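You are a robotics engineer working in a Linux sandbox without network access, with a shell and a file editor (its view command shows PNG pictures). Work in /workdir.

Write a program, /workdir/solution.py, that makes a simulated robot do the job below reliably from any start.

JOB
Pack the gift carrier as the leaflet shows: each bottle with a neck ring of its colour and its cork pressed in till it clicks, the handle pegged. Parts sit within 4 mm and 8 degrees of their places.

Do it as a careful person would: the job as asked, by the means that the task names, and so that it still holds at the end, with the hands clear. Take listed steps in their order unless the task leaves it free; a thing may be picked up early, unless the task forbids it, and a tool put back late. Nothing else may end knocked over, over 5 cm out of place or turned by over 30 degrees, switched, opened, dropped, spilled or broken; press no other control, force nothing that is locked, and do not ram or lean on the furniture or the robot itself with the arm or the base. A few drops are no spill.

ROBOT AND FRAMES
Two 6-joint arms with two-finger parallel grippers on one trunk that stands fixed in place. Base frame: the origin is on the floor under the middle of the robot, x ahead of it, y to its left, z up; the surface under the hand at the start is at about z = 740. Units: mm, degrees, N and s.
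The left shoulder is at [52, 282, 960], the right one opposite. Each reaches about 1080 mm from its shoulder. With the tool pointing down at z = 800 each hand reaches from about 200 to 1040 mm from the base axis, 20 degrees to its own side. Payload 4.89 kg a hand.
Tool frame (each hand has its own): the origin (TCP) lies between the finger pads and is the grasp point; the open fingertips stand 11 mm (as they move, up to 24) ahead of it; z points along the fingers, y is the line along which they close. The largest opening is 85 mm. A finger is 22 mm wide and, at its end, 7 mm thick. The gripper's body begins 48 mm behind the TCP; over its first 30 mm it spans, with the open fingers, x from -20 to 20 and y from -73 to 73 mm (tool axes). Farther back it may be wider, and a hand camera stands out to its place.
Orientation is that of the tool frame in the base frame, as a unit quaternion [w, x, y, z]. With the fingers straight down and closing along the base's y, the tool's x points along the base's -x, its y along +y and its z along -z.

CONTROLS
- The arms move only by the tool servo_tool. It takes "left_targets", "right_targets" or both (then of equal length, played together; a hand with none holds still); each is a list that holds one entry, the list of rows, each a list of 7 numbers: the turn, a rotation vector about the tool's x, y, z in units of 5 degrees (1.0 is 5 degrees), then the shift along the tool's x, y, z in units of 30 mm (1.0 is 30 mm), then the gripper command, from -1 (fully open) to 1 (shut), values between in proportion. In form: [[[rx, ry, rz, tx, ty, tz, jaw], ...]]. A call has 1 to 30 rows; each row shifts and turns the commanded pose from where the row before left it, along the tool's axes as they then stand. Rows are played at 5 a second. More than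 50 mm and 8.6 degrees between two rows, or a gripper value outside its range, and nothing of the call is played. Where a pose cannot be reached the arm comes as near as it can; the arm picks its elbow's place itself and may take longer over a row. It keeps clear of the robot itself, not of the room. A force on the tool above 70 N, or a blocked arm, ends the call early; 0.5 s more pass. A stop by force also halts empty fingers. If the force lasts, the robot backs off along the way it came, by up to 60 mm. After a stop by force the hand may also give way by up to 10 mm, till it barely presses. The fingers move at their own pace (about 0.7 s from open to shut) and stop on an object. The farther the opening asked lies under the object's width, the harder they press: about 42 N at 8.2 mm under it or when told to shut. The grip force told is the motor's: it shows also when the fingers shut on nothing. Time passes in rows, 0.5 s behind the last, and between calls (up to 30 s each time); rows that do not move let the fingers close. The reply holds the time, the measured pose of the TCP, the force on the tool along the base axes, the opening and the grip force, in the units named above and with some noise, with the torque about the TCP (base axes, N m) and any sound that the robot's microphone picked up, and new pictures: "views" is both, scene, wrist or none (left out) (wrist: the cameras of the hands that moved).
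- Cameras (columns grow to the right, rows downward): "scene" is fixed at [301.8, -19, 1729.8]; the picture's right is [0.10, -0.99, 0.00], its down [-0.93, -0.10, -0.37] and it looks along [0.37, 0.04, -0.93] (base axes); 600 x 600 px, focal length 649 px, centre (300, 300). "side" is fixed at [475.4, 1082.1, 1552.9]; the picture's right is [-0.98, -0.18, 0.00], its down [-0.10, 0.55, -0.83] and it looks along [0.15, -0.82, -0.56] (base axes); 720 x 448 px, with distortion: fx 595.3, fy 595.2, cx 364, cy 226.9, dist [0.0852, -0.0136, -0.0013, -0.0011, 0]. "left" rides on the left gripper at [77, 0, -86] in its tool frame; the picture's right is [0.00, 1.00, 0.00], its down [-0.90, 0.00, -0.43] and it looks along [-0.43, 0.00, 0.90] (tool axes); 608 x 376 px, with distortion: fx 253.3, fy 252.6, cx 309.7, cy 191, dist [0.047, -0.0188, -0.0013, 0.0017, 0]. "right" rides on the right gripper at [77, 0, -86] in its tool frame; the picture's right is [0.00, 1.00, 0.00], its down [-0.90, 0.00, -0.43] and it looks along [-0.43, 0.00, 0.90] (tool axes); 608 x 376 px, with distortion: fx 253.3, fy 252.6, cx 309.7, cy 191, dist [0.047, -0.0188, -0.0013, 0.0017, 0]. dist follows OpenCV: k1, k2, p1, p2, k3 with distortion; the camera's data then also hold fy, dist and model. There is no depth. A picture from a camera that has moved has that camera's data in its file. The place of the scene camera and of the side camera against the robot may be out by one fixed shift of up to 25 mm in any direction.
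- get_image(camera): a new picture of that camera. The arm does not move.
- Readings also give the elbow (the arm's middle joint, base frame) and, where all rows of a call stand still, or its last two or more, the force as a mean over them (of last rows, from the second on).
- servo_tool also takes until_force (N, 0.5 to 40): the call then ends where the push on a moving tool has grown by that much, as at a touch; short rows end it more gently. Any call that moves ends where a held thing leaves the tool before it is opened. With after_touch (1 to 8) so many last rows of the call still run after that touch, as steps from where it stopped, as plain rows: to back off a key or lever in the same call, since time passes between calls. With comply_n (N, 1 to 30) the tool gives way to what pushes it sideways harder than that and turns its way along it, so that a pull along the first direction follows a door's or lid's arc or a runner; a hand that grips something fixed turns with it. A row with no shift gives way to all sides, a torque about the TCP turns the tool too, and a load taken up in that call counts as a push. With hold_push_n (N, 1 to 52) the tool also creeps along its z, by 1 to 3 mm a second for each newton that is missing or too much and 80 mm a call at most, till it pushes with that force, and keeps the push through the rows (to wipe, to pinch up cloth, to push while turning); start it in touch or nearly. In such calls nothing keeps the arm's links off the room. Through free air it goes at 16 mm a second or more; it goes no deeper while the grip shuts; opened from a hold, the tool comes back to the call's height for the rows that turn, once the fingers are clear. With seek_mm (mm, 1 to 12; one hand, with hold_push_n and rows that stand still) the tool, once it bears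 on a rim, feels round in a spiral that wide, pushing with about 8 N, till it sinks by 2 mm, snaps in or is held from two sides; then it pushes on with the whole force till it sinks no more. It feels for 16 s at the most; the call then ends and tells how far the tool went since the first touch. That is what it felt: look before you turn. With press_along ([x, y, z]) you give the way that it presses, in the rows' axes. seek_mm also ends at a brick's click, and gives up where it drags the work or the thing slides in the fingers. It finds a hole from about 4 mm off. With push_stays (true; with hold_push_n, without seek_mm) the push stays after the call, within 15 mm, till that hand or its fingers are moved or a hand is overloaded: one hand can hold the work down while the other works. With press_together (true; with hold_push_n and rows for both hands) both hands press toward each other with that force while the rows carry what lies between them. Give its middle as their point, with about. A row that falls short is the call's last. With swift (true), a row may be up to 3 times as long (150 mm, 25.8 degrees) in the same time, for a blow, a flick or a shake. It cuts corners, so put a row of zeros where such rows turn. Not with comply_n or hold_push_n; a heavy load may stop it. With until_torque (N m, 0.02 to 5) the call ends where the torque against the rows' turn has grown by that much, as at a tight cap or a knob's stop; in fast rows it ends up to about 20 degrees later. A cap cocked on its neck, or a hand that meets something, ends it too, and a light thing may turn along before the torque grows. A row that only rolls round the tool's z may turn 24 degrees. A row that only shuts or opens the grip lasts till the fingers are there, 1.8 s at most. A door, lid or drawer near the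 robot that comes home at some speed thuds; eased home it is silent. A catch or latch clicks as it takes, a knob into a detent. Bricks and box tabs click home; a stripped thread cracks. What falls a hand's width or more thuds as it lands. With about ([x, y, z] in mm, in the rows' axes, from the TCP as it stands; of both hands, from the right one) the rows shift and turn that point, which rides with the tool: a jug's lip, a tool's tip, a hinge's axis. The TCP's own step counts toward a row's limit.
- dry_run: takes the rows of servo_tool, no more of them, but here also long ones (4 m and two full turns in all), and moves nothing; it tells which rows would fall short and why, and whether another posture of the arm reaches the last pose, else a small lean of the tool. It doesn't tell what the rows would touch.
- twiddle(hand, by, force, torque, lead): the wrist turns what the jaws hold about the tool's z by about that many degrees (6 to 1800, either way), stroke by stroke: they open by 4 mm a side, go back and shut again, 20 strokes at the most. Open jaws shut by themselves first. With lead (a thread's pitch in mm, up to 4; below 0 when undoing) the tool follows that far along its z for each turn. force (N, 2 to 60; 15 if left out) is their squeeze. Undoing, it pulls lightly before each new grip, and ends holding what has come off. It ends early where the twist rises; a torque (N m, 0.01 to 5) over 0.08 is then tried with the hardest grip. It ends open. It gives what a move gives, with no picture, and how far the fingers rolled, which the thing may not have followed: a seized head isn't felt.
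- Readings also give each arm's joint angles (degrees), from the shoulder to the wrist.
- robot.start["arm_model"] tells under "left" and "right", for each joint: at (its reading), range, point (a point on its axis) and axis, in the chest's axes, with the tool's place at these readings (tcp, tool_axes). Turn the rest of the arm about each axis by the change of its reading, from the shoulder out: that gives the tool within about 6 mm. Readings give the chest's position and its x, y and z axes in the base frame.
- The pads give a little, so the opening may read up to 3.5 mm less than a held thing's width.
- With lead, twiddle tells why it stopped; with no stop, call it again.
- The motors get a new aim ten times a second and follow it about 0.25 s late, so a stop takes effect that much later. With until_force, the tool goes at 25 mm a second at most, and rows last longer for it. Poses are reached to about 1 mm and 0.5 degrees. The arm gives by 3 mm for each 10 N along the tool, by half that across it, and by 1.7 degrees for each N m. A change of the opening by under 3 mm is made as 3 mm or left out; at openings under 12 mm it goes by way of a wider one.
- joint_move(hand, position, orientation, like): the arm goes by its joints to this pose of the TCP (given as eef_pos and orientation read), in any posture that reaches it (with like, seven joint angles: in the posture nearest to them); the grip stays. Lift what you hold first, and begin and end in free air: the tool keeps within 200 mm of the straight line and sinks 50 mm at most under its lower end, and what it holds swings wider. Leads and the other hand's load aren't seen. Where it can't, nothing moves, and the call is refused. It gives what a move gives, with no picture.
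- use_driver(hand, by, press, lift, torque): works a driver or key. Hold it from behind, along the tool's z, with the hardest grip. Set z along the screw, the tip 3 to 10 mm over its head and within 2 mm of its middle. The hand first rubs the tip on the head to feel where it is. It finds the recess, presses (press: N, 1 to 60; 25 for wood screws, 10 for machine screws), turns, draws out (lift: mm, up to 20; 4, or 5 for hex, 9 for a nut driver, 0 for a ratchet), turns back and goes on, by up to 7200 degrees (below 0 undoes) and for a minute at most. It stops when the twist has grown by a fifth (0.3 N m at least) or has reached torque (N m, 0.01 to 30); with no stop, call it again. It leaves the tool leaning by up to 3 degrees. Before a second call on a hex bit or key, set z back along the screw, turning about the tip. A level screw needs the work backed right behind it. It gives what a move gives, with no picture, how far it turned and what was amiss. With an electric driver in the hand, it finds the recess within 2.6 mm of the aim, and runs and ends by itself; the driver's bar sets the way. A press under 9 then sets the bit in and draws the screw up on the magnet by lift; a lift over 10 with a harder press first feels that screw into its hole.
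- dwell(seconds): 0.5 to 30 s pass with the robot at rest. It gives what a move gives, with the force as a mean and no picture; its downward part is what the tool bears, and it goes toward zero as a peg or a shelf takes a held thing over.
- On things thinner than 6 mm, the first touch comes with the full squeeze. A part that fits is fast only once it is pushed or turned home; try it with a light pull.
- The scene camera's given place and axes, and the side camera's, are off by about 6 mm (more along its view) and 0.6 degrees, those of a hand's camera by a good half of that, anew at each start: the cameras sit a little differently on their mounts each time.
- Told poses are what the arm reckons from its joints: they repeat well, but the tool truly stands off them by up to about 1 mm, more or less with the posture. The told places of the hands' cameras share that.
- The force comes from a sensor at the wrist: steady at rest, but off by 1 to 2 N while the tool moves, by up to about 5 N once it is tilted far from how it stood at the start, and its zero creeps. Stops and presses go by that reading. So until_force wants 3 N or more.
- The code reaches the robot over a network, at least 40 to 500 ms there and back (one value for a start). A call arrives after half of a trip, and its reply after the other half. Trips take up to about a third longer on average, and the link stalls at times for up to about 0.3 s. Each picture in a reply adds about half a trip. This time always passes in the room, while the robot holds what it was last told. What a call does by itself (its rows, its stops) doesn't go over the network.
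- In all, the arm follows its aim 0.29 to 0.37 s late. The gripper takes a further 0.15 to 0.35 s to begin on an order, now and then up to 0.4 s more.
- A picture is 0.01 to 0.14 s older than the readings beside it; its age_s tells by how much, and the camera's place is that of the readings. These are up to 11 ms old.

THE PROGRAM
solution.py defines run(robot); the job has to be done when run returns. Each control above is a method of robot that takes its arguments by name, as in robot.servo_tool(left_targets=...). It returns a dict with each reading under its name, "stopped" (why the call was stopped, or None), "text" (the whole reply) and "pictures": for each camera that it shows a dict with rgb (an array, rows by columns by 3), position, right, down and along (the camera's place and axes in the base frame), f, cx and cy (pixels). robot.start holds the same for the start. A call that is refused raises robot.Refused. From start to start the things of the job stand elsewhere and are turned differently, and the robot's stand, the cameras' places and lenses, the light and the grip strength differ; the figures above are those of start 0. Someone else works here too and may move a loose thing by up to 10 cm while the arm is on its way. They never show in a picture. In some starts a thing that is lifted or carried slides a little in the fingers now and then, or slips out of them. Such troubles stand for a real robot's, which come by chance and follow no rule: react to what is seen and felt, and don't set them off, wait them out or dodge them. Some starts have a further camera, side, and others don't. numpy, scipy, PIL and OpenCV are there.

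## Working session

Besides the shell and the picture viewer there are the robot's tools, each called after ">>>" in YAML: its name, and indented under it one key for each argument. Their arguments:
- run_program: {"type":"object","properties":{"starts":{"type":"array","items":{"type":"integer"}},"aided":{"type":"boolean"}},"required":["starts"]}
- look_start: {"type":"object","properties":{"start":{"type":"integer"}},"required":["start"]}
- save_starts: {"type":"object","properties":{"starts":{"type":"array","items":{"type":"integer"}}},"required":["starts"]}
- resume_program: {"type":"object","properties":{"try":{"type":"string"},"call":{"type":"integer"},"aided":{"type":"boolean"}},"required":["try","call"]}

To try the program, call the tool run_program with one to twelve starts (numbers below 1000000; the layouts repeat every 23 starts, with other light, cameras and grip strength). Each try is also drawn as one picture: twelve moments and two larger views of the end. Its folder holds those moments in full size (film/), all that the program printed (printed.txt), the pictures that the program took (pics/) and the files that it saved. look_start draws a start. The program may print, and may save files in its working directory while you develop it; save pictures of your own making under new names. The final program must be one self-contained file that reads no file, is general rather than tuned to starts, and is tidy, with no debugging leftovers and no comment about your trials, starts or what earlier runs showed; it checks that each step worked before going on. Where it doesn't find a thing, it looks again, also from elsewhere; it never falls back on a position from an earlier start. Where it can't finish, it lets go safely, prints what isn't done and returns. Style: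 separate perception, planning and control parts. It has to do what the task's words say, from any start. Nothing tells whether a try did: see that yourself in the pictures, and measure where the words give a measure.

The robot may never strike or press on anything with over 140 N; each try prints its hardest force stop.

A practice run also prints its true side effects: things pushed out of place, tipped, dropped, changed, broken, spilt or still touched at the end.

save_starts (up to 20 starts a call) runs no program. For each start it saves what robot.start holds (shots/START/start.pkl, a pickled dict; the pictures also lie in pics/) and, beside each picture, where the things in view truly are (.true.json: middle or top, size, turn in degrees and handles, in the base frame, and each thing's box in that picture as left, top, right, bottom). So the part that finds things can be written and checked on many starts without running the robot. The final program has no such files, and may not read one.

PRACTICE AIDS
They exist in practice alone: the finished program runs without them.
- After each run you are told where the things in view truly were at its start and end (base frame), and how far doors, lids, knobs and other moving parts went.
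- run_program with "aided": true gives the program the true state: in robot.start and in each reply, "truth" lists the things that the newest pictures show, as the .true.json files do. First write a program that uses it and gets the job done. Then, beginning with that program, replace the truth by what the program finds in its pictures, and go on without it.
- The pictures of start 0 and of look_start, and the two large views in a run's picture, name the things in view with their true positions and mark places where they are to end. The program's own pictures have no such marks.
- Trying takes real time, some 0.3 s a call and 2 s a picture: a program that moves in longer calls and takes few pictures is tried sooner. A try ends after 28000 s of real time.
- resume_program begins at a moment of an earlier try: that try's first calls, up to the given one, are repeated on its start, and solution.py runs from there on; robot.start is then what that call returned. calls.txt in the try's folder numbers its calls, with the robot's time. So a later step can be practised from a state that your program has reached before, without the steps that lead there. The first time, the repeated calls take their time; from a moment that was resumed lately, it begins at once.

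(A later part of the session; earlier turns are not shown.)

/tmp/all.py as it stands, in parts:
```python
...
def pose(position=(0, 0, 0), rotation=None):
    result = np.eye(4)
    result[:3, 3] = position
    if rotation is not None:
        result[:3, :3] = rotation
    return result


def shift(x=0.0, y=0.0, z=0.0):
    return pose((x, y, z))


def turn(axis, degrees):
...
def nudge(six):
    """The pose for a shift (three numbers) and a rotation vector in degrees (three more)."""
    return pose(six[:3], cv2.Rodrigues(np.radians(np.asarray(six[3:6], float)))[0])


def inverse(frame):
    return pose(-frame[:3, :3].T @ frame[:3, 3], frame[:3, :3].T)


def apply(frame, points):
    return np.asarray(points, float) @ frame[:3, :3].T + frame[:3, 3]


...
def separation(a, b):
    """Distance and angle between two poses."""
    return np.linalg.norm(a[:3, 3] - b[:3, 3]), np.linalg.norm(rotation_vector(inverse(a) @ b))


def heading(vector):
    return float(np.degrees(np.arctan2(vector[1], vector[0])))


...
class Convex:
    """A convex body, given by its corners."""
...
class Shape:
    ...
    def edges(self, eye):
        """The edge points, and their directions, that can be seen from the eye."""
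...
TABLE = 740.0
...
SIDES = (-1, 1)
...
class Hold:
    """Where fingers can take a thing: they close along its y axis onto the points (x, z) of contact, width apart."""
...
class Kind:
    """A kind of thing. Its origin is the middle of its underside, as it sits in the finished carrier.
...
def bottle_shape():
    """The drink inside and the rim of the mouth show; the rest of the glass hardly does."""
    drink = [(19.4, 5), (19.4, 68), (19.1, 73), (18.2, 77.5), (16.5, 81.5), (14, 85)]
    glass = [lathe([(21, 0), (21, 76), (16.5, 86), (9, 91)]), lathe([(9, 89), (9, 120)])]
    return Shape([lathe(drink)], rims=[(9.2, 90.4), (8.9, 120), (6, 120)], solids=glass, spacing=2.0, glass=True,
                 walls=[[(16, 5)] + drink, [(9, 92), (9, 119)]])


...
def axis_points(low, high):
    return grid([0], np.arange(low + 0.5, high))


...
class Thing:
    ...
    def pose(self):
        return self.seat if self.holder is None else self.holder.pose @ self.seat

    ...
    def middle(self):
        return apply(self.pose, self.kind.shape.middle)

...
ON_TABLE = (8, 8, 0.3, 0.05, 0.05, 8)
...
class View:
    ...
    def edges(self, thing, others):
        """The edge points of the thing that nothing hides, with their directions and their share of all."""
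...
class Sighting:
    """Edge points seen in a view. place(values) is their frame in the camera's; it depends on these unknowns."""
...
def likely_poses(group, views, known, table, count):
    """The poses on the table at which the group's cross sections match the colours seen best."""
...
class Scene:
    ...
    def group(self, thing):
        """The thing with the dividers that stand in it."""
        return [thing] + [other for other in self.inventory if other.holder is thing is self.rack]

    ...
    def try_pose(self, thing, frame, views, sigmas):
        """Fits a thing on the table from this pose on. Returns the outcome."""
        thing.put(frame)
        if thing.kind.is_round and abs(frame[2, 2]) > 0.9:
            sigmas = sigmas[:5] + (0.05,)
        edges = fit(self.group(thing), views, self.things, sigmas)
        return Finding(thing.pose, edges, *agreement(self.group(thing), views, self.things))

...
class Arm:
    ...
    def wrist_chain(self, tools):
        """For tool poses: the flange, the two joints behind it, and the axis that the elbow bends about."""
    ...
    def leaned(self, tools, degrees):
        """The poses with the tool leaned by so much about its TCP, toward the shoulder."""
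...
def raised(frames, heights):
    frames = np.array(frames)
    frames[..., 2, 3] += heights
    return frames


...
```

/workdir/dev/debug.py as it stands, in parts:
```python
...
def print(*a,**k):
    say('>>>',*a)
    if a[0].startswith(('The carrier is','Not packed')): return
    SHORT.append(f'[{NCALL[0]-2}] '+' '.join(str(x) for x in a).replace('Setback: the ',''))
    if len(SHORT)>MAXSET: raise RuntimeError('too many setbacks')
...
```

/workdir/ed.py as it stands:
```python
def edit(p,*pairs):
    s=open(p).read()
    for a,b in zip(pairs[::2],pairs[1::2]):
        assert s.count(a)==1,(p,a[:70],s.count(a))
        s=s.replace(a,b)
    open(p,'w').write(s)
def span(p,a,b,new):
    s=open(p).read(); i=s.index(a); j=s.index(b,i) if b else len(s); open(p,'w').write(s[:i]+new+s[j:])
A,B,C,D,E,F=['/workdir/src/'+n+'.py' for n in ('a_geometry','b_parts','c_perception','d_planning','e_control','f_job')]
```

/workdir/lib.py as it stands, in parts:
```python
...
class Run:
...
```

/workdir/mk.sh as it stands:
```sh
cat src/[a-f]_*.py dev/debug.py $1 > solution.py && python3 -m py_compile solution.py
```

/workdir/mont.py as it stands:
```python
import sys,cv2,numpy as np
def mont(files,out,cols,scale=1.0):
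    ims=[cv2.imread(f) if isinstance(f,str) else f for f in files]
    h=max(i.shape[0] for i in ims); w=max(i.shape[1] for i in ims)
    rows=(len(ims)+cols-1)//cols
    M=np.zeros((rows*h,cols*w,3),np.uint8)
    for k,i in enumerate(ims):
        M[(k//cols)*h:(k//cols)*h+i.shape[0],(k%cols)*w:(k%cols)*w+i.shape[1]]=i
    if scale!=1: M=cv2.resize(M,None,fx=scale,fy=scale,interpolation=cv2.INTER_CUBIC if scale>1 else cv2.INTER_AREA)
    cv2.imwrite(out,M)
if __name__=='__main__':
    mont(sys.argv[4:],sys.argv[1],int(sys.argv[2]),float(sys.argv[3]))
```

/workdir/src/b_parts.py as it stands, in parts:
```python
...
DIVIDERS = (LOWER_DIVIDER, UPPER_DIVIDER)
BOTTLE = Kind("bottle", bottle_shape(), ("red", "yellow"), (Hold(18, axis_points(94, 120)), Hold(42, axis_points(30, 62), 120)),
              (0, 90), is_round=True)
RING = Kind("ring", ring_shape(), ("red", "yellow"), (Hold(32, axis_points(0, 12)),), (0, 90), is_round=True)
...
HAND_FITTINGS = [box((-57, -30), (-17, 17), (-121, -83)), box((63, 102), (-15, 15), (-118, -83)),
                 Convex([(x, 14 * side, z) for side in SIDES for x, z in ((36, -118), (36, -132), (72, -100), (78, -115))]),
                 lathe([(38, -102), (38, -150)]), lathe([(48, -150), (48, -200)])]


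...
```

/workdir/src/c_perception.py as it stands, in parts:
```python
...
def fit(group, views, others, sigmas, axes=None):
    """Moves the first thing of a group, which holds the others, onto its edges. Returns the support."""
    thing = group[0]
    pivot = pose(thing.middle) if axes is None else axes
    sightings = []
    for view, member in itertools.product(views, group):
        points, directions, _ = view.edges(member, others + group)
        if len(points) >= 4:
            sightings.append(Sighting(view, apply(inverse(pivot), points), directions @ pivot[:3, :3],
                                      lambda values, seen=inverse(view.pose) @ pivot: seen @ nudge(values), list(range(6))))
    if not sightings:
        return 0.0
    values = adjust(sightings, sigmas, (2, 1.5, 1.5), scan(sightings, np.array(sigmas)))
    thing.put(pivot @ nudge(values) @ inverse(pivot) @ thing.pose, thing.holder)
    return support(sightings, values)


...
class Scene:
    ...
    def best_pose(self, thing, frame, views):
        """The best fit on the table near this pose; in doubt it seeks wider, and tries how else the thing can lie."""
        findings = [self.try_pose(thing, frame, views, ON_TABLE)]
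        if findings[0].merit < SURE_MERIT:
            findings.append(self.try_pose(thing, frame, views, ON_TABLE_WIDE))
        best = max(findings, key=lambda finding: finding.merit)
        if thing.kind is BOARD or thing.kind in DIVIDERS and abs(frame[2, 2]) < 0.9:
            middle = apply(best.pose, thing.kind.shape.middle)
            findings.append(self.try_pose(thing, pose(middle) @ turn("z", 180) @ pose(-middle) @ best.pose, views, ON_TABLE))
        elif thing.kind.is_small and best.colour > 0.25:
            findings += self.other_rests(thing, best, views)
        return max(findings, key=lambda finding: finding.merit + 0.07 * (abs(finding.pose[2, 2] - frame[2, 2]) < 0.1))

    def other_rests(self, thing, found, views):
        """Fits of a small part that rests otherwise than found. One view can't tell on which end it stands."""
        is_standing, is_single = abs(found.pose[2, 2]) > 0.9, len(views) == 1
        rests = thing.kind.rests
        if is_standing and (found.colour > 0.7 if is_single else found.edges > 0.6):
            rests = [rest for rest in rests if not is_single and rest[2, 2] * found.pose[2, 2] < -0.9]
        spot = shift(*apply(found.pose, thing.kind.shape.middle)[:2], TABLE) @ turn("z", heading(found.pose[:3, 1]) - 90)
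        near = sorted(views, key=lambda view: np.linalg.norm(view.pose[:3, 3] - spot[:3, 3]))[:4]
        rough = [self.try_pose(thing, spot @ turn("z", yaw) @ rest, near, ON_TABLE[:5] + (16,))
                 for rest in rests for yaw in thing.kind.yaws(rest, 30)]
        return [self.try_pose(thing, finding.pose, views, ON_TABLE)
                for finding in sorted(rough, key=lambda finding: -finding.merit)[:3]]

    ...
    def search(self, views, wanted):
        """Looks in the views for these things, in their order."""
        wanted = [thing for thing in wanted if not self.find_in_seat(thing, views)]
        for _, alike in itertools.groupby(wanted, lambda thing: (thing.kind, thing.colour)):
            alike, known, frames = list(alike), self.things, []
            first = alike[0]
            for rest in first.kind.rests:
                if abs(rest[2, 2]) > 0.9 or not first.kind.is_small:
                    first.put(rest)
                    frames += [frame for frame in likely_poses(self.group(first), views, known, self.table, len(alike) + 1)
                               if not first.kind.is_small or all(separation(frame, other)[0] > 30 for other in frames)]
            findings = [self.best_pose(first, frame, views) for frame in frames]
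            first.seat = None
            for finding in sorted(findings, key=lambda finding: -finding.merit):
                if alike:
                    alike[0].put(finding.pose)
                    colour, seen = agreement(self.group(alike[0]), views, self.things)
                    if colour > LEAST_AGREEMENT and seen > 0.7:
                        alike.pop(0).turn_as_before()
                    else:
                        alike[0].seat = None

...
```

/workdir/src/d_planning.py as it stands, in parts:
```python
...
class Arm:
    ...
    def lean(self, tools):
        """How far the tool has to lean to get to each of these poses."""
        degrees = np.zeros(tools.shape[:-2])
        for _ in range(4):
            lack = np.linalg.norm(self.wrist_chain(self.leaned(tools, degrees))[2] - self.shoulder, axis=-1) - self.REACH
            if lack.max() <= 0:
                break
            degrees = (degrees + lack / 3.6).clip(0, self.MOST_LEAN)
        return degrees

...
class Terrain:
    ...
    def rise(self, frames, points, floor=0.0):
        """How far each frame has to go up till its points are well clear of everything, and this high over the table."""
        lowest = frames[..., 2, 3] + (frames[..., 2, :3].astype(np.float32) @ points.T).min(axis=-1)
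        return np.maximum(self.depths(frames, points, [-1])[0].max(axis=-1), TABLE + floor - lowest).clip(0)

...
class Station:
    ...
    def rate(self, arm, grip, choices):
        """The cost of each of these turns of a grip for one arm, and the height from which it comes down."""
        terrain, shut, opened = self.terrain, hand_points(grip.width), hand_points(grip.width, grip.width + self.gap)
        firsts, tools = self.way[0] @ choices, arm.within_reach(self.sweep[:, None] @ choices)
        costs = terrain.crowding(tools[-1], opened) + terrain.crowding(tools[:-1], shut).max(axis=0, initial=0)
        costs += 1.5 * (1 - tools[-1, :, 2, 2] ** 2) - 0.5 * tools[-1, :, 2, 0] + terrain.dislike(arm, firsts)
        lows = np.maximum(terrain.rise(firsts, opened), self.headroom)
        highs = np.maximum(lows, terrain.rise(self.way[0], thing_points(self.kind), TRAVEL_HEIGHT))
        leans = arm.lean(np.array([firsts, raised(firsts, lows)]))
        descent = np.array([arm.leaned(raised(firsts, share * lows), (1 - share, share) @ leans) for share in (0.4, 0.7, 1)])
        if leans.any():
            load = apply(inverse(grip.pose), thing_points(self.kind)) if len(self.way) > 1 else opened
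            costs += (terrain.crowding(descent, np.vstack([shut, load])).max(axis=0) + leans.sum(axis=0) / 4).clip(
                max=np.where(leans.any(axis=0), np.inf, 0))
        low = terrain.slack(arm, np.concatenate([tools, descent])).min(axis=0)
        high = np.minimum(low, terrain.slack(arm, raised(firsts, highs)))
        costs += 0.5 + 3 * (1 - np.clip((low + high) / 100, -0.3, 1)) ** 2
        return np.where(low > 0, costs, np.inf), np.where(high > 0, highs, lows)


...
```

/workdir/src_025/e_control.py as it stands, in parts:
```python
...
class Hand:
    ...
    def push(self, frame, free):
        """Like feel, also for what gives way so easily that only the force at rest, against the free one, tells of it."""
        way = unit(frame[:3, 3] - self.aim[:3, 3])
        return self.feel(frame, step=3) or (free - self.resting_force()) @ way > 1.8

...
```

```bash
cd /workdir && python3 - <<'E'
from ed import *
edit(B,'''BOTTLE = Kind("bottle", bottle_shape(), ("red", "yellow"), (Hold(18, axis_points(94, 120)), Hold(42, axis_points(30, 62), 120)),
              (0, 90), is_round=True)''','''BOTTLE = Kind("bottle", bottle_shape(), ("red", "yellow"),
              (Hold(18, axis_points(94, 120)), Hold(42, axis_points(30, 62), 120)), (0, 90), is_round=True)''',
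'''                 Convex([(x, 14 * side, z) for side in SIDES for x, z in ((36, -118), (36, -132), (72, -100), (78, -115))]),
''','''                 Convex([(x, 14 * side, z) for side in SIDES
                         for x, z in ((36, -118), (36, -132), (72, -100), (78, -115))]),
''')
edit(C,'''    sightings = []
    for view, member in itertools.product(views, group):
        points, directions, _ = view.edges(member, others + group)
        if len(points) >= 4:
            sightings.append(Sighting(view, apply(inverse(pivot), points), directions @ pivot[:3, :3],
                                      lambda values, seen=inverse(view.pose) @ pivot: seen @ nudge(values), list(range(6))))
''','''    sightings, unknowns = [], list(range(6))
    for view, member in itertools.product(views, group):
        points, directions, _ = view.edges(member, others + group)
        if len(points) >= 4:
            sightings.append(Sighting(view, apply(inverse(pivot), points), directions @ pivot[:3, :3],
                                      lambda values, seen=inverse(view.pose) @ pivot: seen @ nudge(values), unknowns))
''','''            middle = apply(best.pose, thing.kind.shape.middle)
            findings.append(self.try_pose(thing, pose(middle) @ turn("z", 180) @ pose(-middle) @ best.pose, views, ON_TABLE))
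''','''            middle = pose(apply(best.pose, thing.kind.shape.middle))
            turned = middle @ turn("z", 180) @ inverse(middle) @ best.pose
            findings.append(self.try_pose(thing, turned, views, ON_TABLE))
''','''        spot = shift(*apply(found.pose, thing.kind.shape.middle)[:2], TABLE) @ turn("z", heading(found.pose[:3, 1]) - 90)
''','''        middle = apply(found.pose, thing.kind.shape.middle)
        spot = shift(*middle[:2], TABLE) @ turn("z", heading(found.pose[:3, 1]) - 90)
''','''                    frames += [frame for frame in likely_poses(self.group(first), views, known, self.table, len(alike) + 1)
                               if not first.kind.is_small or all(separation(frame, other)[0] > 30 for other in frames)]
''','''                    likely = likely_poses(self.group(first), views, known, self.table, len(alike) + 1)
                    frames += [frame for frame in likely
                               if not first.kind.is_small or all(separation(frame, other)[0] > 30 for other in frames)]
''')
edit(D,'''            lack = np.linalg.norm(self.wrist_chain(self.leaned(tools, degrees))[2] - self.shoulder, axis=-1) - self.REACH
''','''            wrist = self.wrist_chain(self.leaned(tools, degrees))[2]
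            lack = np.linalg.norm(wrist - self.shoulder, axis=-1) - self.REACH
''','"""How far each frame has to go up till its points are well clear of everything, and this high over the table."""','"""How far each frame has to go up till its points are well clear of all, and this high over the table."""',
'''        descent = np.array([arm.leaned(raised(firsts, share * lows), (1 - share, share) @ leans) for share in (0.4, 0.7, 1)])
''','''        descent = np.array([arm.leaned(raised(firsts, share * lows), (1 - share, share) @ leans)
                            for share in (0.4, 0.7, 1)])
''')
edit(E,'"""Like feel, also for what gives way so easily that only the force at rest, against the free one, tells of it."""','"""Like feel, also for what gives way so easily that only the force at rest, less the free one, shows it."""')
E
awk 'length>120{print FILENAME": "FNR": "length}' src/*.py; sh mk.sh; cp -r src src_027
```

```text
(no output)
```

>>> run_program:
  starts: [110,111,112,113,114,115,116,117,118,119]

```text
start 110: the program ran to its end; ended at 1883 s after 758 calls; force stops 0; side effects: none; picture: runs/027_start110/film.png
truly, at the start (base frame, mm): 
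truly, at the end (base frame, mm): bottle carrier middle [824.0, 229.0, 828.0], turned -94.0 degrees; slotted divider middle [825.0, 230.0, 774.0], turned -93.0 degrees; slotted divider middle [824.0, 230.0, 774.0], turned 176.0 degrees; small sloe gin bottle middle [798.0, 205.0, 808.0], turned -75.0 degrees; neck ring middle [798.0, 205.0, 844.0], turned -21.0 degrees; small sloe gin bottle middle [853.0, 253.0, 808.0], turned 96.0 degrees; neck ring middle [853.0, 253.0, 844.0], turned 22.0 degrees; small elderflower bottle middle [802.0, 257.0, 808.0], turned 155.0 degrees; neck ring middle [848.0, 202.0, 844.0], turned 41.0 degrees; small elderflower bottle middle [848.0, 202.0, 808.0], turned -130.0 degrees; neck ring middle [802.0, 257.0, 844.0], turned 3.0 degrees; handle bar middle [825.0, 231.0, 898.0], turned -93.0 degrees; brass peg middle [828.0, 297.0, 903.0], turned -129.0 degrees; brass peg middle [821.0, 165.0, 903.0], turned 120.0 degrees; cork stopper middle [798.0, 205.0, 868.0], turned -162.0 degrees; cork stopper middle [853.0, 253.0, 868.0], turned 76.0 degrees
[141] slot-up divider has slid in the fingers. [243] slot-down divider has slid in the fingers. [627] handle bar does not go through its slots. [706] peg has slid in the fingers. | packed 17 home 17

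start 111: the program ran to its end; ended at 1204 s after 513 calls; force stops 0; side effects: none; picture: runs/027_start111/film.png
truly, at the start (base frame, mm): 
truly, at the end (base frame, mm): bottle carrier middle [796.0, 178.0, 828.0], turned 179.0 degrees; slotted divider middle [796.0, 178.0, 774.0], turned 179.0 degrees; slotted divider middle [796.0, 178.0, 774.0], turned -91.0 degrees; small sloe gin bottle middle [820.0, 153.0, 808.0], turned 1.0 degrees; neck ring middle [771.0, 204.0, 844.0], turned -176.0 degrees; small sloe gin bottle middle [771.0, 204.0, 808.0], turned 30.0 degrees; neck ring middle [820.0, 153.0, 844.0], turned -66.0 degrees; small elderflower bottle middle [824.0, 203.0, 808.0], turned 140.0 degrees; neck ring middle [823.0, 203.0, 844.0], turned 43.0 degrees; small elderflower bottle middle [772.0, 152.0, 808.0], turned 14.0 degrees; neck ring middle [771.0, 153.0, 844.0], turned -89.0 degrees; handle bar middle [796.0, 177.0, 898.0], turned -1.0 degrees; brass peg middle [862.0, 176.0, 903.0], turned -168.0 degrees; brass peg middle [730.0, 179.0, 903.0], turned -32.0 degrees; cork stopper middle [820.0, 153.0, 868.0], turned -77.0 degrees; cork stopper middle [824.0, 203.0, 868.0], turned -41.0 degrees
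[210] red ring is not where it was. | packed 17 home 17

start 112: the program ran to its end; ended at 1153 s after 539 calls; force stops 0; side effects: none; picture: runs/027_start112/film.png
truly, at the start (base frame, mm): 
truly, at the end (base frame, mm): bottle carrier middle [798.0, 168.0, 828.0], turned 97.0 degrees; slotted divider middle [798.0, 168.0, 774.0], turned -83.0 degrees; slotted divider middle [798.0, 169.0, 774.0], turned -173.0 degrees; small sloe gin bottle middle [776.0, 141.0, 808.0], turned 169.0 degrees; neck ring middle [820.0, 196.0, 844.0], turned 55.0 degrees; small sloe gin bottle middle [821.0, 197.0, 808.0], turned -44.0 degrees; neck ring middle [776.0, 142.0, 844.0], turned 133.0 degrees; small elderflower bottle middle [769.0, 190.0, 808.0], turned 21.0 degrees; neck ring middle [768.0, 189.0, 844.0], turned 173.0 degrees; small elderflower bottle middle [826.0, 148.0, 808.0], turned -111.0 degrees; neck ring middle [825.0, 148.0, 844.0], turned 146.0 degrees; handle bar middle [798.0, 168.0, 898.0], turned 97.0 degrees; brass peg middle [790.0, 233.0, 903.0], turned -7.0 degrees; brass peg middle [805.0, 102.0, 903.0], turned -25.0 degrees; cork stopper middle [769.0, 190.0, 868.0], turned 118.0 degrees; cork stopper middle [826.0, 148.0, 868.0], turned -40.0 degrees
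[435] handle bar does not go through its slots. [522] peg has slid in the fingers. | packed 17 home 17

start 113: the program ran to its end; ended at 1259 s after 479 calls; force stops 0; side effects: none; picture: runs/027_start113/film.png
truly, at the start (base frame, mm): bottle carrier middle [826.0, 67.0, 828.0], turned -115.0 degrees; slotted divider middle [634.0, 209.0, 772.0], turned -79.0 degrees; slotted divider middle [677.0, 217.0, 772.0], turned -79.0 degrees; small sloe gin bottle middle [591.0, 110.0, 800.0], turned -82.0 degrees; neck ring middle [664.0, 346.0, 746.0], turned 163.0 degrees; small sloe gin bottle middle [905.0, 313.0, 800.0], turned 25.0 degrees; neck ring middle [922.0, -173.0, 746.0], turned -48.0 degrees; small elderflower bottle middle [639.0, 26.0, 800.0], turned 16.0 degrees; neck ring middle [770.0, -305.0, 746.0], turned -27.0 degrees; small elderflower bottle middle [851.0, 207.0, 800.0], turned 145.0 degrees; neck ring middle [968.0, -90.0, 746.0], turned 6.0 degrees; handle bar middle [855.0, -149.0, 746.0], turned 90.0 degrees; brass peg middle [958.0, 45.0, 754.0], turned 97.0 degrees; brass peg middle [601.0, -119.0, 754.0], turned -26.0 degrees; cork stopper middle [506.0, 139.0, 753.0], turned -125.0 degrees; cork stopper middle [622.0, -171.0, 753.0], turned 80.0 degrees
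truly, at the end (base frame, mm): bottle carrier middle [828.0, 67.0, 828.0], turned -115.0 degrees; slotted divider middle [828.0, 67.0, 774.0], turned -115.0 degrees; slotted divider middle [828.0, 67.0, 774.0], turned 155.0 degrees; small sloe gin bottle middle [861.0, 79.0, 808.0], turned -107.0 degrees; neck ring middle [795.0, 55.0, 844.0], turned -154.0 degrees; small sloe gin bottle middle [795.0, 55.0, 808.0], turned -141.0 degrees; neck ring middle [861.0, 80.0, 844.0], turned 48.0 degrees; small elderflower bottle middle [842.0, 33.0, 808.0], turned 97.0 degrees; neck ring middle [814.0, 99.0, 844.0], turned 84.0 degrees; small elderflower bottle middle [815.0, 100.0, 808.0], turned 105.0 degrees; neck ring middle [842.0, 33.0, 844.0], turned 20.0 degrees; handle bar middle [831.0, -157.0, 748.0], turned 88.0 degrees; brass peg middle [958.0, 45.0, 754.0], turned 97.0 degrees; brass peg middle [601.0, -119.0, 754.0], turned -26.0 degrees; cork stopper middle [815.0, 100.0, 868.0], turned -29.0 degrees; cork stopper middle [861.0, 79.0, 868.0], turned -109.0 degrees
[156] yellow bottle has slid in the fingers. [434] right hand was stopped on its way: stopped in row 5 (right hand): the held thing left the tool; the commanded pose is now the measured one. [434] handle bar has slipped out of the fingers. [442] handle bar cannot be reached. [448] handle bar cannot be reached. [454] handle bar cannot be reached. [460] handle bar cannot be reached. [466] handle bar cannot be reached. [472] handle bar cannot be reached. [478] handle bar cannot be reached. RuntimeE | packed 14 home 14

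start 114: the program ran to its end; ended at 1214 s after 530 calls; force stops 0; side effects: none; picture: runs/027_start114/film.png
truly, at the start (base frame, mm): bottle carrier middle [834.0, 109.0, 828.0], turned 37.0 degrees; slotted divider middle [712.0, 293.0, 772.0], turned -94.0 degrees; slotted divider middle [756.0, 289.0, 772.0], turned -94.0 degrees; small sloe gin bottle middle [829.0, 360.0, 800.0], turned -116.0 degrees; neck ring middle [961.0, -45.0, 746.0], turned 124.0 degrees; small sloe gin bottle middle [708.0, 148.0, 800.0], turned 176.0 degrees; neck ring middle [641.0, 232.0, 746.0], turned 105.0 degrees; small elderflower bottle middle [958.0, 334.0, 800.0], turned -60.0 degrees; neck ring middle [690.0, -23.0, 746.0], turned -144.0 degrees; small elderflower bottle middle [890.0, 258.0, 800.0], turned -41.0 degrees; neck ring middle [968.0, 66.0, 746.0], turned -91.0 degrees; handle bar middle [971.0, -187.0, 746.0], turned -64.0 degrees; brass peg middle [896.0, 326.0, 754.0], turned -20.0 degrees; brass peg middle [886.0, -35.0, 754.0], turned -90.0 degrees; cork stopper middle [616.0, -149.0, 753.0], turned -105.0 degrees; cork stopper middle [637.0, 180.0, 753.0], turned -81.0 degrees
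truly, at the end (base frame, mm): bottle carrier middle [837.0, 109.0, 828.0], turned 37.0 degrees; slotted divider middle [838.0, 109.0, 774.0], turned -143.0 degrees; slotted divider middle [838.0, 108.0, 774.0], turned 127.0 degrees; small sloe gin bottle middle [803.0, 115.0, 808.0], turned -65.0 degrees; neck ring middle [873.0, 103.0, 844.0], turned -163.0 degrees; small sloe gin bottle middle [873.0, 103.0, 808.0], turned 3.0 degrees; neck ring middle [803.0, 115.0, 844.0], turned 97.0 degrees; small elderflower bottle middle [833.0, 72.0, 808.0], turned -54.0 degrees; neck ring middle [842.0, 143.0, 844.0], turned -93.0 degrees; small elderflower bottle middle [842.0, 143.0, 808.0], turned -64.0 degrees; neck ring middle [834.0, 72.0, 844.0], turned -160.0 degrees; handle bar middle [837.0, 108.0, 898.0], turned 37.0 degrees; brass peg middle [785.0, 69.0, 903.0], turned -73.0 degrees; brass peg middle [890.0, 148.0, 903.0], turned -38.0 degrees; cork stopper middle [842.0, 143.0, 868.0], turned -83.0 degrees; cork stopper middle [833.0, 72.0, 868.0], turned 76.0 degrees
[217] red ring is not where it was. | packed 17 home 17

start 115: the program ran to its end; ended at 1491 s after 620 calls; force stops 0; side effects: none; picture: runs/027_start115/film.png
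truly, at the start (base frame, mm): bottle carrier middle [710.0, 109.0, 828.0], turned -91.0 degrees; slotted divider middle [567.0, 283.0, 772.0], turned -88.0 degrees; slotted divider middle [611.0, 285.0, 772.0], turned -88.0 degrees; small sloe gin bottle middle [444.0, 125.0, 800.0], turned 120.0 degrees; neck ring middle [554.0, 72.0, 746.0], turned 163.0 degrees; small sloe gin bottle middle [674.0, 267.0, 800.0], turned 6.0 degrees; neck ring middle [602.0, 127.0, 746.0], turned -97.0 degrees; small elderflower bottle middle [679.0, 355.0, 800.0], turned 24.0 degrees; neck ring middle [758.0, -23.0, 746.0], turned -81.0 degrees; small elderflower bottle middle [809.0, 126.0, 800.0], turned 90.0 degrees; neck ring middle [778.0, -256.0, 746.0], turned -109.0 degrees; handle bar middle [793.0, 227.0, 746.0], turned -163.0 degrees; brass peg middle [905.0, -105.0, 754.0], turned -73.0 degrees; brass peg middle [527.0, 16.0, 754.0], turned -99.0 degrees; cork stopper middle [838.0, 18.0, 753.0], turned -101.0 degrees; cork stopper middle [479.0, 200.0, 753.0], turned -5.0 degrees
truly, at the end (base frame, mm): bottle carrier middle [711.0, 112.0, 828.0], turned -92.0 degrees; slotted divider middle [711.0, 112.0, 774.0], turned -91.0 degrees; slotted divider middle [710.0, 112.0, 774.0], turned 178.0 degrees; small sloe gin bottle middle [685.0, 86.0, 808.0], turned -77.0 degrees; neck ring middle [686.0, 86.0, 844.0], turned -4.0 degrees; small sloe gin bottle middle [737.0, 134.0, 808.0], turned -26.0 degrees; neck ring middle [736.0, 134.0, 844.0], turned -24.0 degrees; small elderflower bottle middle [686.0, 137.0, 808.0], turned -67.0 degrees; neck ring middle [686.0, 136.0, 844.0], turned 142.0 degrees; small elderflower bottle middle [734.0, 85.0, 808.0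], turned 103.0 degrees; neck ring middle [734.0, 85.0, 844.0], turned 25.0 degrees; handle bar middle [711.0, 113.0, 898.0], turned -92.0 degrees; brass peg middle [709.0, 47.0, 903.0], turned 150.0 degrees; brass peg middle [712.0, 179.0, 903.0], turned 5.0 degrees; cork stopper middle [686.0, 137.0, 868.0], turned -42.0 degrees; cork stopper middle [685.0, 86.0, 868.0], turned 110.0 degrees
[100] slot-down divider does not go into its place. [339] cork is not where it was. [369] cork has moved. [438] left hand was stopped on its way: stopped in row 22 (left hand): the held thing left the tool; the commanded pose is now the measured one. [438] cork has slipped out of the fingers. | packed 17 home 17

start 116: the program ran to its end; ended at 1276 s after 525 calls; force stops 0; side effects: none; picture: runs/027_start116/film.png
truly, at the start (base frame, mm): 
truly, at the end (base frame, mm): bottle carrier middle [784.0, 66.0, 828.0], turned -91.0 degrees; slotted divider middle [784.0, 66.0, 774.0], turned -91.0 degrees; slotted divider middle [784.0, 66.0, 774.0], turned 179.0 degrees; small sloe gin bottle middle [811.0, 90.0, 808.0], turned 11.0 degrees; neck ring middle [758.0, 40.0, 844.0], turned -106.0 degrees; small sloe gin bottle middle [758.0, 40.0, 808.0], turned 110.0 degrees; neck ring middle [812.0, 89.0, 844.0], turned 67.0 degrees; small elderflower bottle middle [810.0, 40.0, 808.0], turned -45.0 degrees; neck ring middle [759.0, 91.0, 844.0], turned 40.0 degrees; small elderflower bottle middle [760.0, 91.0, 808.0], turned 34.0 degrees; neck ring middle [810.0, 40.0, 844.0], turned 6.0 degrees; handle bar middle [784.0, 66.0, 898.0], turned -91.0 degrees; brass peg middle [784.0, 0.0, 903.0], turned 21.0 degrees; brass peg middle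 [784.0, 132.0, 903.0], turned 172.0 degrees; cork stopper middle [811.0, 90.0, 868.0], turned -91.0 degrees; cork stopper middle [810.0, 40.0, 868.0], turned -169.0 degrees
[474] peg has slid in the fingers. [483] peg has slid in the fingers. | packed 17 home 17

start 117: the program ran to its end; ended at 1336 s after 533 calls; force stops 0; side effects: none; picture: runs/027_start117/film.png
truly, at the start (base frame, mm): bottle carrier middle [851.0, 145.0, 828.0], turned -83.0 degrees; slotted divider middle [757.0, 354.0, 772.0], turned -98.0 degrees; slotted divider middle [801.0, 348.0, 772.0], turned -98.0 degrees; small sloe gin bottle middle [1011.0, 117.0, 800.0], turned -115.0 degrees; neck ring middle [649.0, 289.0, 746.0], turned -39.0 degrees; small sloe gin bottle middle [730.0, 190.0, 800.0], turned 140.0 degrees; neck ring middle [730.0, 71.0, 746.0], turned -176.0 degrees; small elderflower bottle middle [653.0, 125.0, 800.0], turned -106.0 degrees; neck ring middle [647.0, -20.0, 746.0], turned 177.0 degrees; small elderflower bottle middle [870.0, 303.0, 800.0], turned 37.0 degrees; neck ring middle [721.0, -64.0, 746.0], turned -64.0 degrees; handle bar middle [935.0, -33.0, 746.0], turned -99.0 degrees; brass peg middle [707.0, 27.0, 754.0], turned -110.0 degrees; brass peg middle [645.0, 70.0, 754.0], turned -157.0 degrees; cork stopper middle [921.0, -171.0, 753.0], turned 115.0 degrees; cork stopper middle [955.0, 210.0, 753.0], turned -173.0 degrees
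truly, at the end (base frame, mm): bottle carrier middle [849.0, 146.0, 828.0], turned -83.0 degrees; slotted divider middle [849.0, 146.0, 774.0], turned 97.0 degrees; slotted divider middle [849.0, 146.0, 774.0], turned 7.0 degrees; small sloe gin bottle middle [871.0, 175.0, 808.0], turned -18.0 degrees; neck ring middle [826.0, 117.0, 844.0], turned 148.0 degrees; small sloe gin bottle middle [826.0, 117.0, 808.0], turned -153.0 degrees; neck ring middle [871.0, 174.0, 844.0], turned -80.0 degrees; small elderflower bottle middle [876.0, 123.0, 808.0], turned 37.0 degrees; neck ring middle [823.0, 167.0, 844.0], turned 123.0 degrees; small elderflower bottle middle [822.0, 167.0, 808.0], turned 28.0 degrees; neck ring middle [876.0, 124.0, 844.0], turned 3.0 degrees; handle bar middle [849.0, 147.0, 898.0], turned -83.0 degrees; brass peg middle [841.0, 212.0, 903.0], turned 137.0 degrees; brass peg middle [856.0, 81.0, 903.0], turned -46.0 degrees; cork stopper middle [826.0, 117.0, 868.0], turned 152.0 degrees; cork stopper middle [876.0, 123.0, 868.0], turned 150.0 degrees
[188] red ring is not where it was. [516] peg has slid in the fingers. | packed 17 home 17

start 118: the program ran to its end; ended at 1224 s after 522 calls; force stops 0; side effects: none; picture: runs/027_start118/film.png
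truly, at the start (base frame, mm): bottle carrier middle [821.0, 262.0, 828.0], turned 79.0 degrees; slotted divider middle [643.0, 371.0, 772.0], turned -121.0 degrees; slotted divider middle [681.0, 348.0, 772.0], turned -121.0 degrees; small sloe gin bottle middle [552.0, 250.0, 800.0], turned 133.0 degrees; neck ring middle [740.0, -159.0, 746.0], turned 139.0 degrees; small sloe gin bottle middle [973.0, 344.0, 800.0], turned 168.0 degrees; neck ring middle [823.0, -131.0, 746.0], turned -112.0 degrees; small elderflower bottle middle [984.0, 254.0, 800.0], turned 61.0 degrees; neck ring middle [655.0, 69.0, 746.0], turned -115.0 degrees; small elderflower bottle middle [638.0, 226.0, 800.0], turned 101.0 degrees; neck ring middle [548.0, -85.0, 746.0], turned 3.0 degrees; handle bar middle [897.0, 93.0, 746.0], turned 78.0 degrees; brass peg middle [675.0, 116.0, 754.0], turned -58.0 degrees; brass peg middle [791.0, 131.0, 754.0], turned 86.0 degrees; cork stopper middle [993.0, 126.0, 753.0], turned -70.0 degrees; cork stopper middle [648.0, 172.0, 753.0], turned 5.0 degrees
truly, at the end (base frame, mm): bottle carrier middle [822.0, 263.0, 828.0], turned 79.0 degrees; slotted divider middle [821.0, 263.0, 774.0], turned 79.0 degrees; slotted divider middle [821.0, 262.0, 774.0], turned 169.0 degrees; small sloe gin bottle middle [851.0, 280.0, 808.0], turned -178.0 degrees; neck ring middle [792.0, 243.0, 844.0], turned 112.0 degrees; small sloe gin bottle middle [793.0, 243.0, 808.0], turned 112.0 degrees; neck ring middle [852.0, 280.0, 844.0], turned 28.0 degrees; small elderflower bottle middle [802.0, 293.0, 808.0], turned -175.0 degrees; neck ring middle [802.0, 293.0, 844.0], turned 98.0 degrees; small elderflower bottle middle [842.0, 231.0, 808.0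], turned 135.0 degrees; neck ring middle [842.0, 231.0, 844.0], turned 157.0 degrees; handle bar middle [821.0, 263.0, 898.0], turned 79.0 degrees; brass peg middle [834.0, 327.0, 903.0], turned -129.0 degrees; brass peg middle [808.0, 198.0, 903.0], turned -135.0 degrees; cork stopper middle [842.0, 231.0, 868.0], turned -111.0 degrees; cork stopper middle [802.0, 293.0, 868.0], turned -80.0 degrees
[505] peg has slid in the fingers. | packed 17 home 17

start 119: the program ran to its end; ended at 1344 s after 578 calls; force stops 0; side effects: none; picture: runs/027_start119/film.png
truly, at the start (base frame, mm): bottle carrier middle [852.0, -33.0, 828.0], turned 90.0 degrees; slotted divider middle [751.0, 221.0, 772.0], turned -86.0 degrees; slotted divider middle [794.0, 223.0, 772.0], turned -86.0 degrees; small sloe gin bottle middle [842.0, 330.0, 800.0], turned -136.0 degrees; neck ring middle [648.0, -98.0, 746.0], turned -25.0 degrees; small sloe gin bottle middle [718.0, 61.0, 800.0], turned -90.0 degrees; neck ring middle [601.0, 105.0, 746.0], turned 104.0 degrees; small elderflower bottle middle [1006.0, -52.0, 800.0], turned 50.0 degrees; neck ring middle [683.0, -252.0, 746.0], turned -15.0 degrees; small elderflower bottle middle [993.0, 209.0, 800.0], turned -42.0 degrees; neck ring middle [681.0, -340.0, 746.0], turned 83.0 degrees; handle bar middle [916.0, -209.0, 746.0], turned -87.0 degrees; brass peg middle [871.0, -416.0, 754.0], turned 2.0 degrees; brass peg middle [857.0, 158.0, 754.0], turned -146.0 degrees; cork stopper middle [935.0, 127.0, 753.0], turned -174.0 degrees; cork stopper middle [1028.0, -180.0, 753.0], turned -45.0 degrees
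truly, at the end (base frame, mm): bottle carrier middle [853.0, -33.0, 828.0], turned 89.0 degrees; slotted divider middle [853.0, -33.0, 774.0], turned -91.0 degrees; slotted divider middle [853.0, -33.0, 774.0], turned -1.0 degrees; small sloe gin bottle middle [829.0, -59.0, 808.0], turned -76.0 degrees; neck ring middle [880.0, -8.0, 844.0], turned 19.0 degrees; small sloe gin bottle middle [881.0, -8.0, 808.0], turned -91.0 degrees; neck ring middle [829.0, -59.0, 844.0], turned 134.0 degrees; small elderflower bottle middle [829.0, -8.0, 808.0], turned 50.0 degrees; neck ring middle [879.0, -60.0, 844.0], turned 104.0 degrees; small elderflower bottle middle [879.0, -60.0, 808.0], turned -73.0 degrees; neck ring middle [830.0, -7.0, 844.0], turned -128.0 degrees; handle bar middle [853.0, -35.0, 898.0], turned -90.0 degrees; brass peg middle [854.0, -101.0, 903.0], turned -30.0 degrees; brass peg middle [853.0, 32.0, 903.0], turned -124.0 degrees; cork stopper middle [829.0, -59.0, 868.0], turned 170.0 degrees; cork stopper middle [881.0, -8.0, 868.0], turned -2.0 degrees
[178] yellow bottle has slid in the fingers. [270] yellow ring is not where it was. | packed 17 home 17
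```

```bash
cd /workdir && export OMP_NUM_THREADS=1 && grep -n -A32 "TAKE handle" runs/027_start113/log.txt | cut -c1-200; python3 - <<'E'
from lib import *
r=Run('027_start113'); print(len(r.log))
E
```

```text
279:TAKE handle bar [ 853.8 -148.9  739.3] call 420 t998 right c4.1 -20/90>-20/65 tip [-56.2   0.    6. ]
280-    v96 handle bar ok [ 0.3  0.4 -0.  -0.  -0.  -0.1] e0.87 c0.93 
281-    v97 handle bar ok [ 0.1  0.  -0.1  0.   0.  -0. ] e0.82 c0.94 
282-    feel 430 free [0.1 1.2 0.4] F [ 0.1 -1.4  1.3] M [120  60 -20]
283-    open 0 16.0 grip 38.5 F [-0.2 -1.4  1.3]
284-      ! 434 stopped in row 5 (right hand): the held thing left the tool; the commanded pose is now the measured one |  
285->>> Setback: the right hand was stopped on its way: stopped in row 5 (right hand): the held thing left the tool; the commanded pose is now the measured one.
286->>> Setback: the handle bar has slipped out of the fingers.
287-  search 3 [('handle bar', [829.0, -158.0, 746.0], np.float64(1.0))]
288->>> Setback: the handle bar cannot be reached.
289-  search 3 [('handle bar', [829.0, -158.0, 746.0], np.float64(1.0))]
290->>> Setback: the handle bar cannot be reached.
291-  search 3 [('handle bar', [829.0, -158.0, 746.0], np.float64(1.0))]
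292->>> Setback: the handle bar cannot be reached.
293-  search 3 [('handle bar', [829.0, -158.0, 746.0], np.float64(1.0))]
294->>> Setback: the handle bar cannot be reached.
295-  search 3 [('handle bar', [829.0, -157.0, 746.0], np.float64(1.0))]
296->>> Setback: the handle bar cannot be reached.
297-  search 3 [('handle bar', [829.0, -157.0, 746.0], np.float64(1.0))]
298->>> Setback: the handle bar cannot be reached.
299-  search 3 [('handle bar', [829.0, -158.0, 746.0], np.float64(1.0))]
300->>> Setback: the handle bar cannot be reached.
301->>> Not packed: handle bar, peg, peg.
302-Traceback (most recent call last):
303-  File "solution.py", line 2164, in pack
304-    self.advance(parts)
305-    ~~~~~~~~~~~~^^^^^^^
306-  File "solution.py", line 2156, in advance
307-    return self.fish_out(thing)
308-           ~~~~~~~~~~~~~^^^^^^^
309-  File "solution.py", line 2076, in fish_out
310-    raise Setback(f"the {thing} cannot be reached")
311-<run_path>.Setback: the handle bar cannot be reached
119
```

```bash
cd /workdir && for s in 110 112; do grep -A40 "TAKE handle" runs/027_start$s/log.txt | cut -c1-170 | head -60; echo; done
```

```text
TAKE handle bar [935.4  -7.5 739.2] call 591 t1484 right c6.6 +50/-94>+50/-94 tip [-56.2   0.   10.5]
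    v140 handle bar ok [ 0.7  0.9  0.   0.  -0.   0. ] e0.89 c0.92 
    v141 handle bar ok [-0.  -0.4  0.   0.   0.   0. ] e0.84 c0.96 
    feel 600 free [ 0.6 -0.1  0.8] F [ 4.1 -1.3  0.5] M [ 90 390 400]
    open 0 16.0 grip 33.8 F [ 4.  -1.2  0.5]
    v142 aside  e0.76 [ 0.5 -2.2  0.2] e0.77 [ 0.6 -2.2  0.2] 
  LEAVE [821.7 199.5 891.6] on carrier call 610
    v144 hand  [-0.2 -0.2 -0.2  0.1  0.1 -0.1] e0.50 alt 0.55 [-0.3 -1.7  0.8] w 16.0 F [ 4.2 -1.1  0.4] 
    v144 carrier ok [ 0.2  3.1  0.3 -0.  -0.   0.1] e0.54 c0.90 
    feel 619 free [-0.3 -0.  -0.2] F [ 4.1 -1.1  0. ] M [ 70 400 380]
    v145 hand  [-0.   0.  -0.1  0.1  0.1 -0. ] e0.44 alt 0.50 [-1.2 -0.6  1.3] w 16.0 F [ 4.1 -1.2  0. ] 
    v145 carrier ok [ 0.4  1.1  0.2 -0.  -0.  -0.1] e0.57 c0.92 
    feel 624 HIT [-0.2 -5.1 -0.1] F [ 3.9 -1.  -0.3] M [100 380 360]
    push BLOCKED F [ 3.9 -1.  -0.3] M [100 380 360]
    v146 carrier ok [ 0.2  0.2  0.1 -0.  -0.  -0.2] e0.57 c0.90 
>>> Setback: the handle bar does not go through its slots.
    v147 aside SLID e0.80 [ 0.8 -2.3  0.4] e0.80 [ 0.9 -2.3  0.4] 
  LEAVE [822.4 204.  892.2] on carrier call 636
    v149 hand  [-0.1  0.1  0.  -0.  -0.   0. ] e0.54 alt 0.55 [-0.9  0.7  0.4] w 16.0 F [ 4.  -1.3  0.3] 
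    v149 carrier ok [-0.6 -0.6  0.2  0.   0.   0.4] e0.62 c0.89 
    feel 645 free [ 0.3  0.1 -0.1] F [ 3.6 -1.3  0.5] M [ 50 360 340]
    v150 hand  [-0. -0.  0. -0. -0.  0.] e0.49 alt 0.51 [-1.5  1.3  0.6] w 16.0 F [ 3.9 -1.1  0.4] 
    v150 carrier ok [ 0.5 -0.1  0.2 -0.  -0.  -0.3] e0.60 c0.89 
    feel 650 HIT [-0.2 -5.5 -0.4] F [ 3.7 -1.4  0. ] M [110 380 350]
    push BLOCKED F [ 3.7 -1.4  0. ] M [110 380 350]
    v151 carrier ok [ 0.2  2.3  0.3 -0.  -0.  -0.1] e0.63 c0.89 
    feel 654 free [ 0.2  0.1 -0.9] F [ 3.7 -1.6  0. ] M [130 350 350]
    push ok F [ 3.6 -1.5  0.1] M [ 70 330 320]
    feel 657 free [ 0.  -0.8 -0.4] F [ 4.  -1.7  0. ] M [110 370 390]
    push ok F [ 4.1 -1.7 -0.1] M [170 380 410]
    feel 660 free [ 0.4 -0.2 -0.6] F [ 3.7 -2.   0. ] M [170 360 360]
    push ok F [ 3.7 -1.8 -0.3] M [190 340 330]
    feel 663 free [ 0.4  0.5 -0.1] F [ 3.7 -1.6 -0.2] M [160 350 350]
    push ok F [ 3.8 -1.6 -0.4] M [160 350 350]
    feel 666 free [ 0.3  0.4 -0.7] F [ 4.  -1.6 -0.1] M [140 390 390]
    push ok F [ 3.8 -1.6 -0. ] M [130 370 360]
    feel 669 free [ 0.1  0.3 -0.4] F [ 3.6 -1.9 -0.4] M [190 360 360]
    push ok F [ 3.5 -1.9 -0.2] M [200 350 350]
    feel 672 free [ 0.1  0.1 -0.4] F [ 3.5 -1.8 -0.4] M [190 360 390]
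    push ok F [ 3.7 -1.8 -0.2] M [190 360 390]
  reached [ 0.1 -0.1 -0.6  0.2  0.1 -0.1] F [ 3.7 -1.8 -0.2]

TAKE handle bar [564.3   7.1 739.6] call 389 t866 left c4.0 -20/-169>-20/-83 tip [-56.2   0.    6. ]
    v93 handle bar ok [ 0.2  0.4 -0.   0.  -0.   0.2] e0.72 c0.88 
    v94 handle bar ok [-0.3 -0.8  0.1 -0.   0.   0. ] e0.66 c0.91 
    feel 397 free [ 0.6  0.4 -0.1] F [-0.2  1.   1.4] M [-140  -90   50]
    open 0 16.0 grip 38.0 F [-0.4  1.2  1.4]
    v95 aside  e0.67 [-0.4 -0.7  0.2] e0.66 [ 0.1 -0.7  0. ] 
  LEAVE [795.2 191.7 892.6] on carrier call 406
    v97 hand  [-0.1  0.2  0.  -0.   0.  -0.1] e0.46 alt 0.50 [-1.7  2.4 -0.4] w 16.0 F [-0.3  0.1  0.3] 
    v97 carrier ok [ 0.   0.3  0.   0.   0.  -0.4] e0.76 c0.00 
    feel 411 free [0.4 0.1 0.3] F [0.4 0.8 0. ] M [-130  100  -40]
    v98 hand  [-0.4 -0.1  0.   0.   0.1  0. ] e0.43 alt 0.48 [-1.6  2.6 -0.4] w 16.0 F [0.4 0.7 0.2] 
    v98 carrier ok [0. 0. 0. 0. 0. 0.] unseen 
    feel 416 free [ 0.3  0.9 -0.1] F [-0.2  1.5 -0.5] M [-110   40  -40]
    push ok F [-0.1  1.4 -0.2] M [-100   60  -30]
    feel 419 free [ 0.3  0.  -0.4] F [-0.2  1.3 -0.2] M [-180   20  -30]
    push ok F [-0.3  1.5 -0.1] M [-220   10  -10]
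    feel 422 free [ 0.4 -0.  -0.6] F [0.1 1.3 0.2] M [-190   60  -30]
    push ok F [-0.1  1.2  0.2] M [-170   20  -30]
    feel 425 free [ 0.1  0.1 -0. ] F [-0.7  1.3  0.3] M [-180  -60   20]
    push ok F [-0.9  1.4  0.3] M [-180 -100   30]
    feel 428 free [-0.2  0.3 -0.5] F [0.  1.9 0.3] M [-260   50  -20]
    push ok F [-0.   1.8  0.2] M [-260   50  -20]
    feel 431 free [ 0.2  0.8 -0.1] F [ 0.   2.4 -0.7] M [-120  -60  110]
    push BLOCKED F [ 0.   2.7 -0.8] M [-120  -50  100]
    v99 carrier ok [ 0.1 -0.3 -0.  -0.  -0.   0.4] e0.67 c0.00 
>>> Setback: the handle bar does not go through its slots.
    v100 aside  e0.70 [ 0.5 -0.7  0.5] e0.70 [-0.1 -0.7  0.7] 
  LEAVE [795.3 191.7 892.6] on carrier call 441
    v102 hand  [-0.3 -0.2 -0.   0.   0.1  0. ] e0.46 alt 0.49 [-0.4 -0.   0.6] w 16.0 F [-0.8  0.   0.1] 
    v102 carrier ok [-0.1  0.4 -0.  -0.   0.   0.1] e0.75 c0.00 
    feel 446 free [-0.4  0.6 -0.2] F [-0.1  0.1  0.4] M [-20  20 -10]
    v103 hand  [-0.  -0.2 -0.   0.  -0.1  0. ] e0.37 alt 0.45 [-1.   2.1  0. ] w 16.0 F [0.  0.3 0.2] 
    v103 carrier ok [0. 0. 0. 0. 0. 0.] unseen 
    feel 451 free [-0.5  0.5 -0.1] F [-0.2  1.   0.4] M [-140  -10  -40]
    push ok F [-0.1  1.1  0.3] M [-170   20  -40]
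    feel 454 free [-0.2  0.2 -0. ] F [-0.1  1.1 -0.3] M [-190    0  -20]
    push ok F [-0.2  1.  -0.5] M [-210   10  -20]
    feel 457 free [-0.2 -0.4 -0.6] F [-0.1  1.5 -0.4] M [-260  -10  -10]
    push ok F [-0.1  1.5 -0.4] M [-250   20  -10]
    feel 460 free [-0.2  0.5 -0.4] F [ 0.2  1.2 -0.1] M [-190   60  -30]
    push ok F [ 0.2  1.2 -0. ] M [-200   70  -40]
```

```bash
cd /workdir && export OMP_NUM_THREADS=1 && cat sh.py | head -30; python3 sh.py 27_113 98 99 100 96 -k 1.3 -c 2 -b all
```

```text
from lib import *
import argparse
a=argparse.ArgumentParser(); a.add_argument('run'); a.add_argument('idx',type=int,nargs='+'); a.add_argument('-k',type=float,default=2); a.add_argument('-c',type=int,default=3)
a.add_argument('-b',default='154,20,454,320'); a.add_argument('-n',action='store_true'); a.add_argument('-p',action='store_true'); a=a.parse_args()
r=a.run if '_' in a.run and 'start' in a.run else '%03d_start%d'%tuple(map(int,a.run.split('_')))
show(r,a.idx,a.k,a.c,box=[int(x) for x in a.b.split(',')] if a.b!='all' else None,dots=not a.n,after=not a.p)
```

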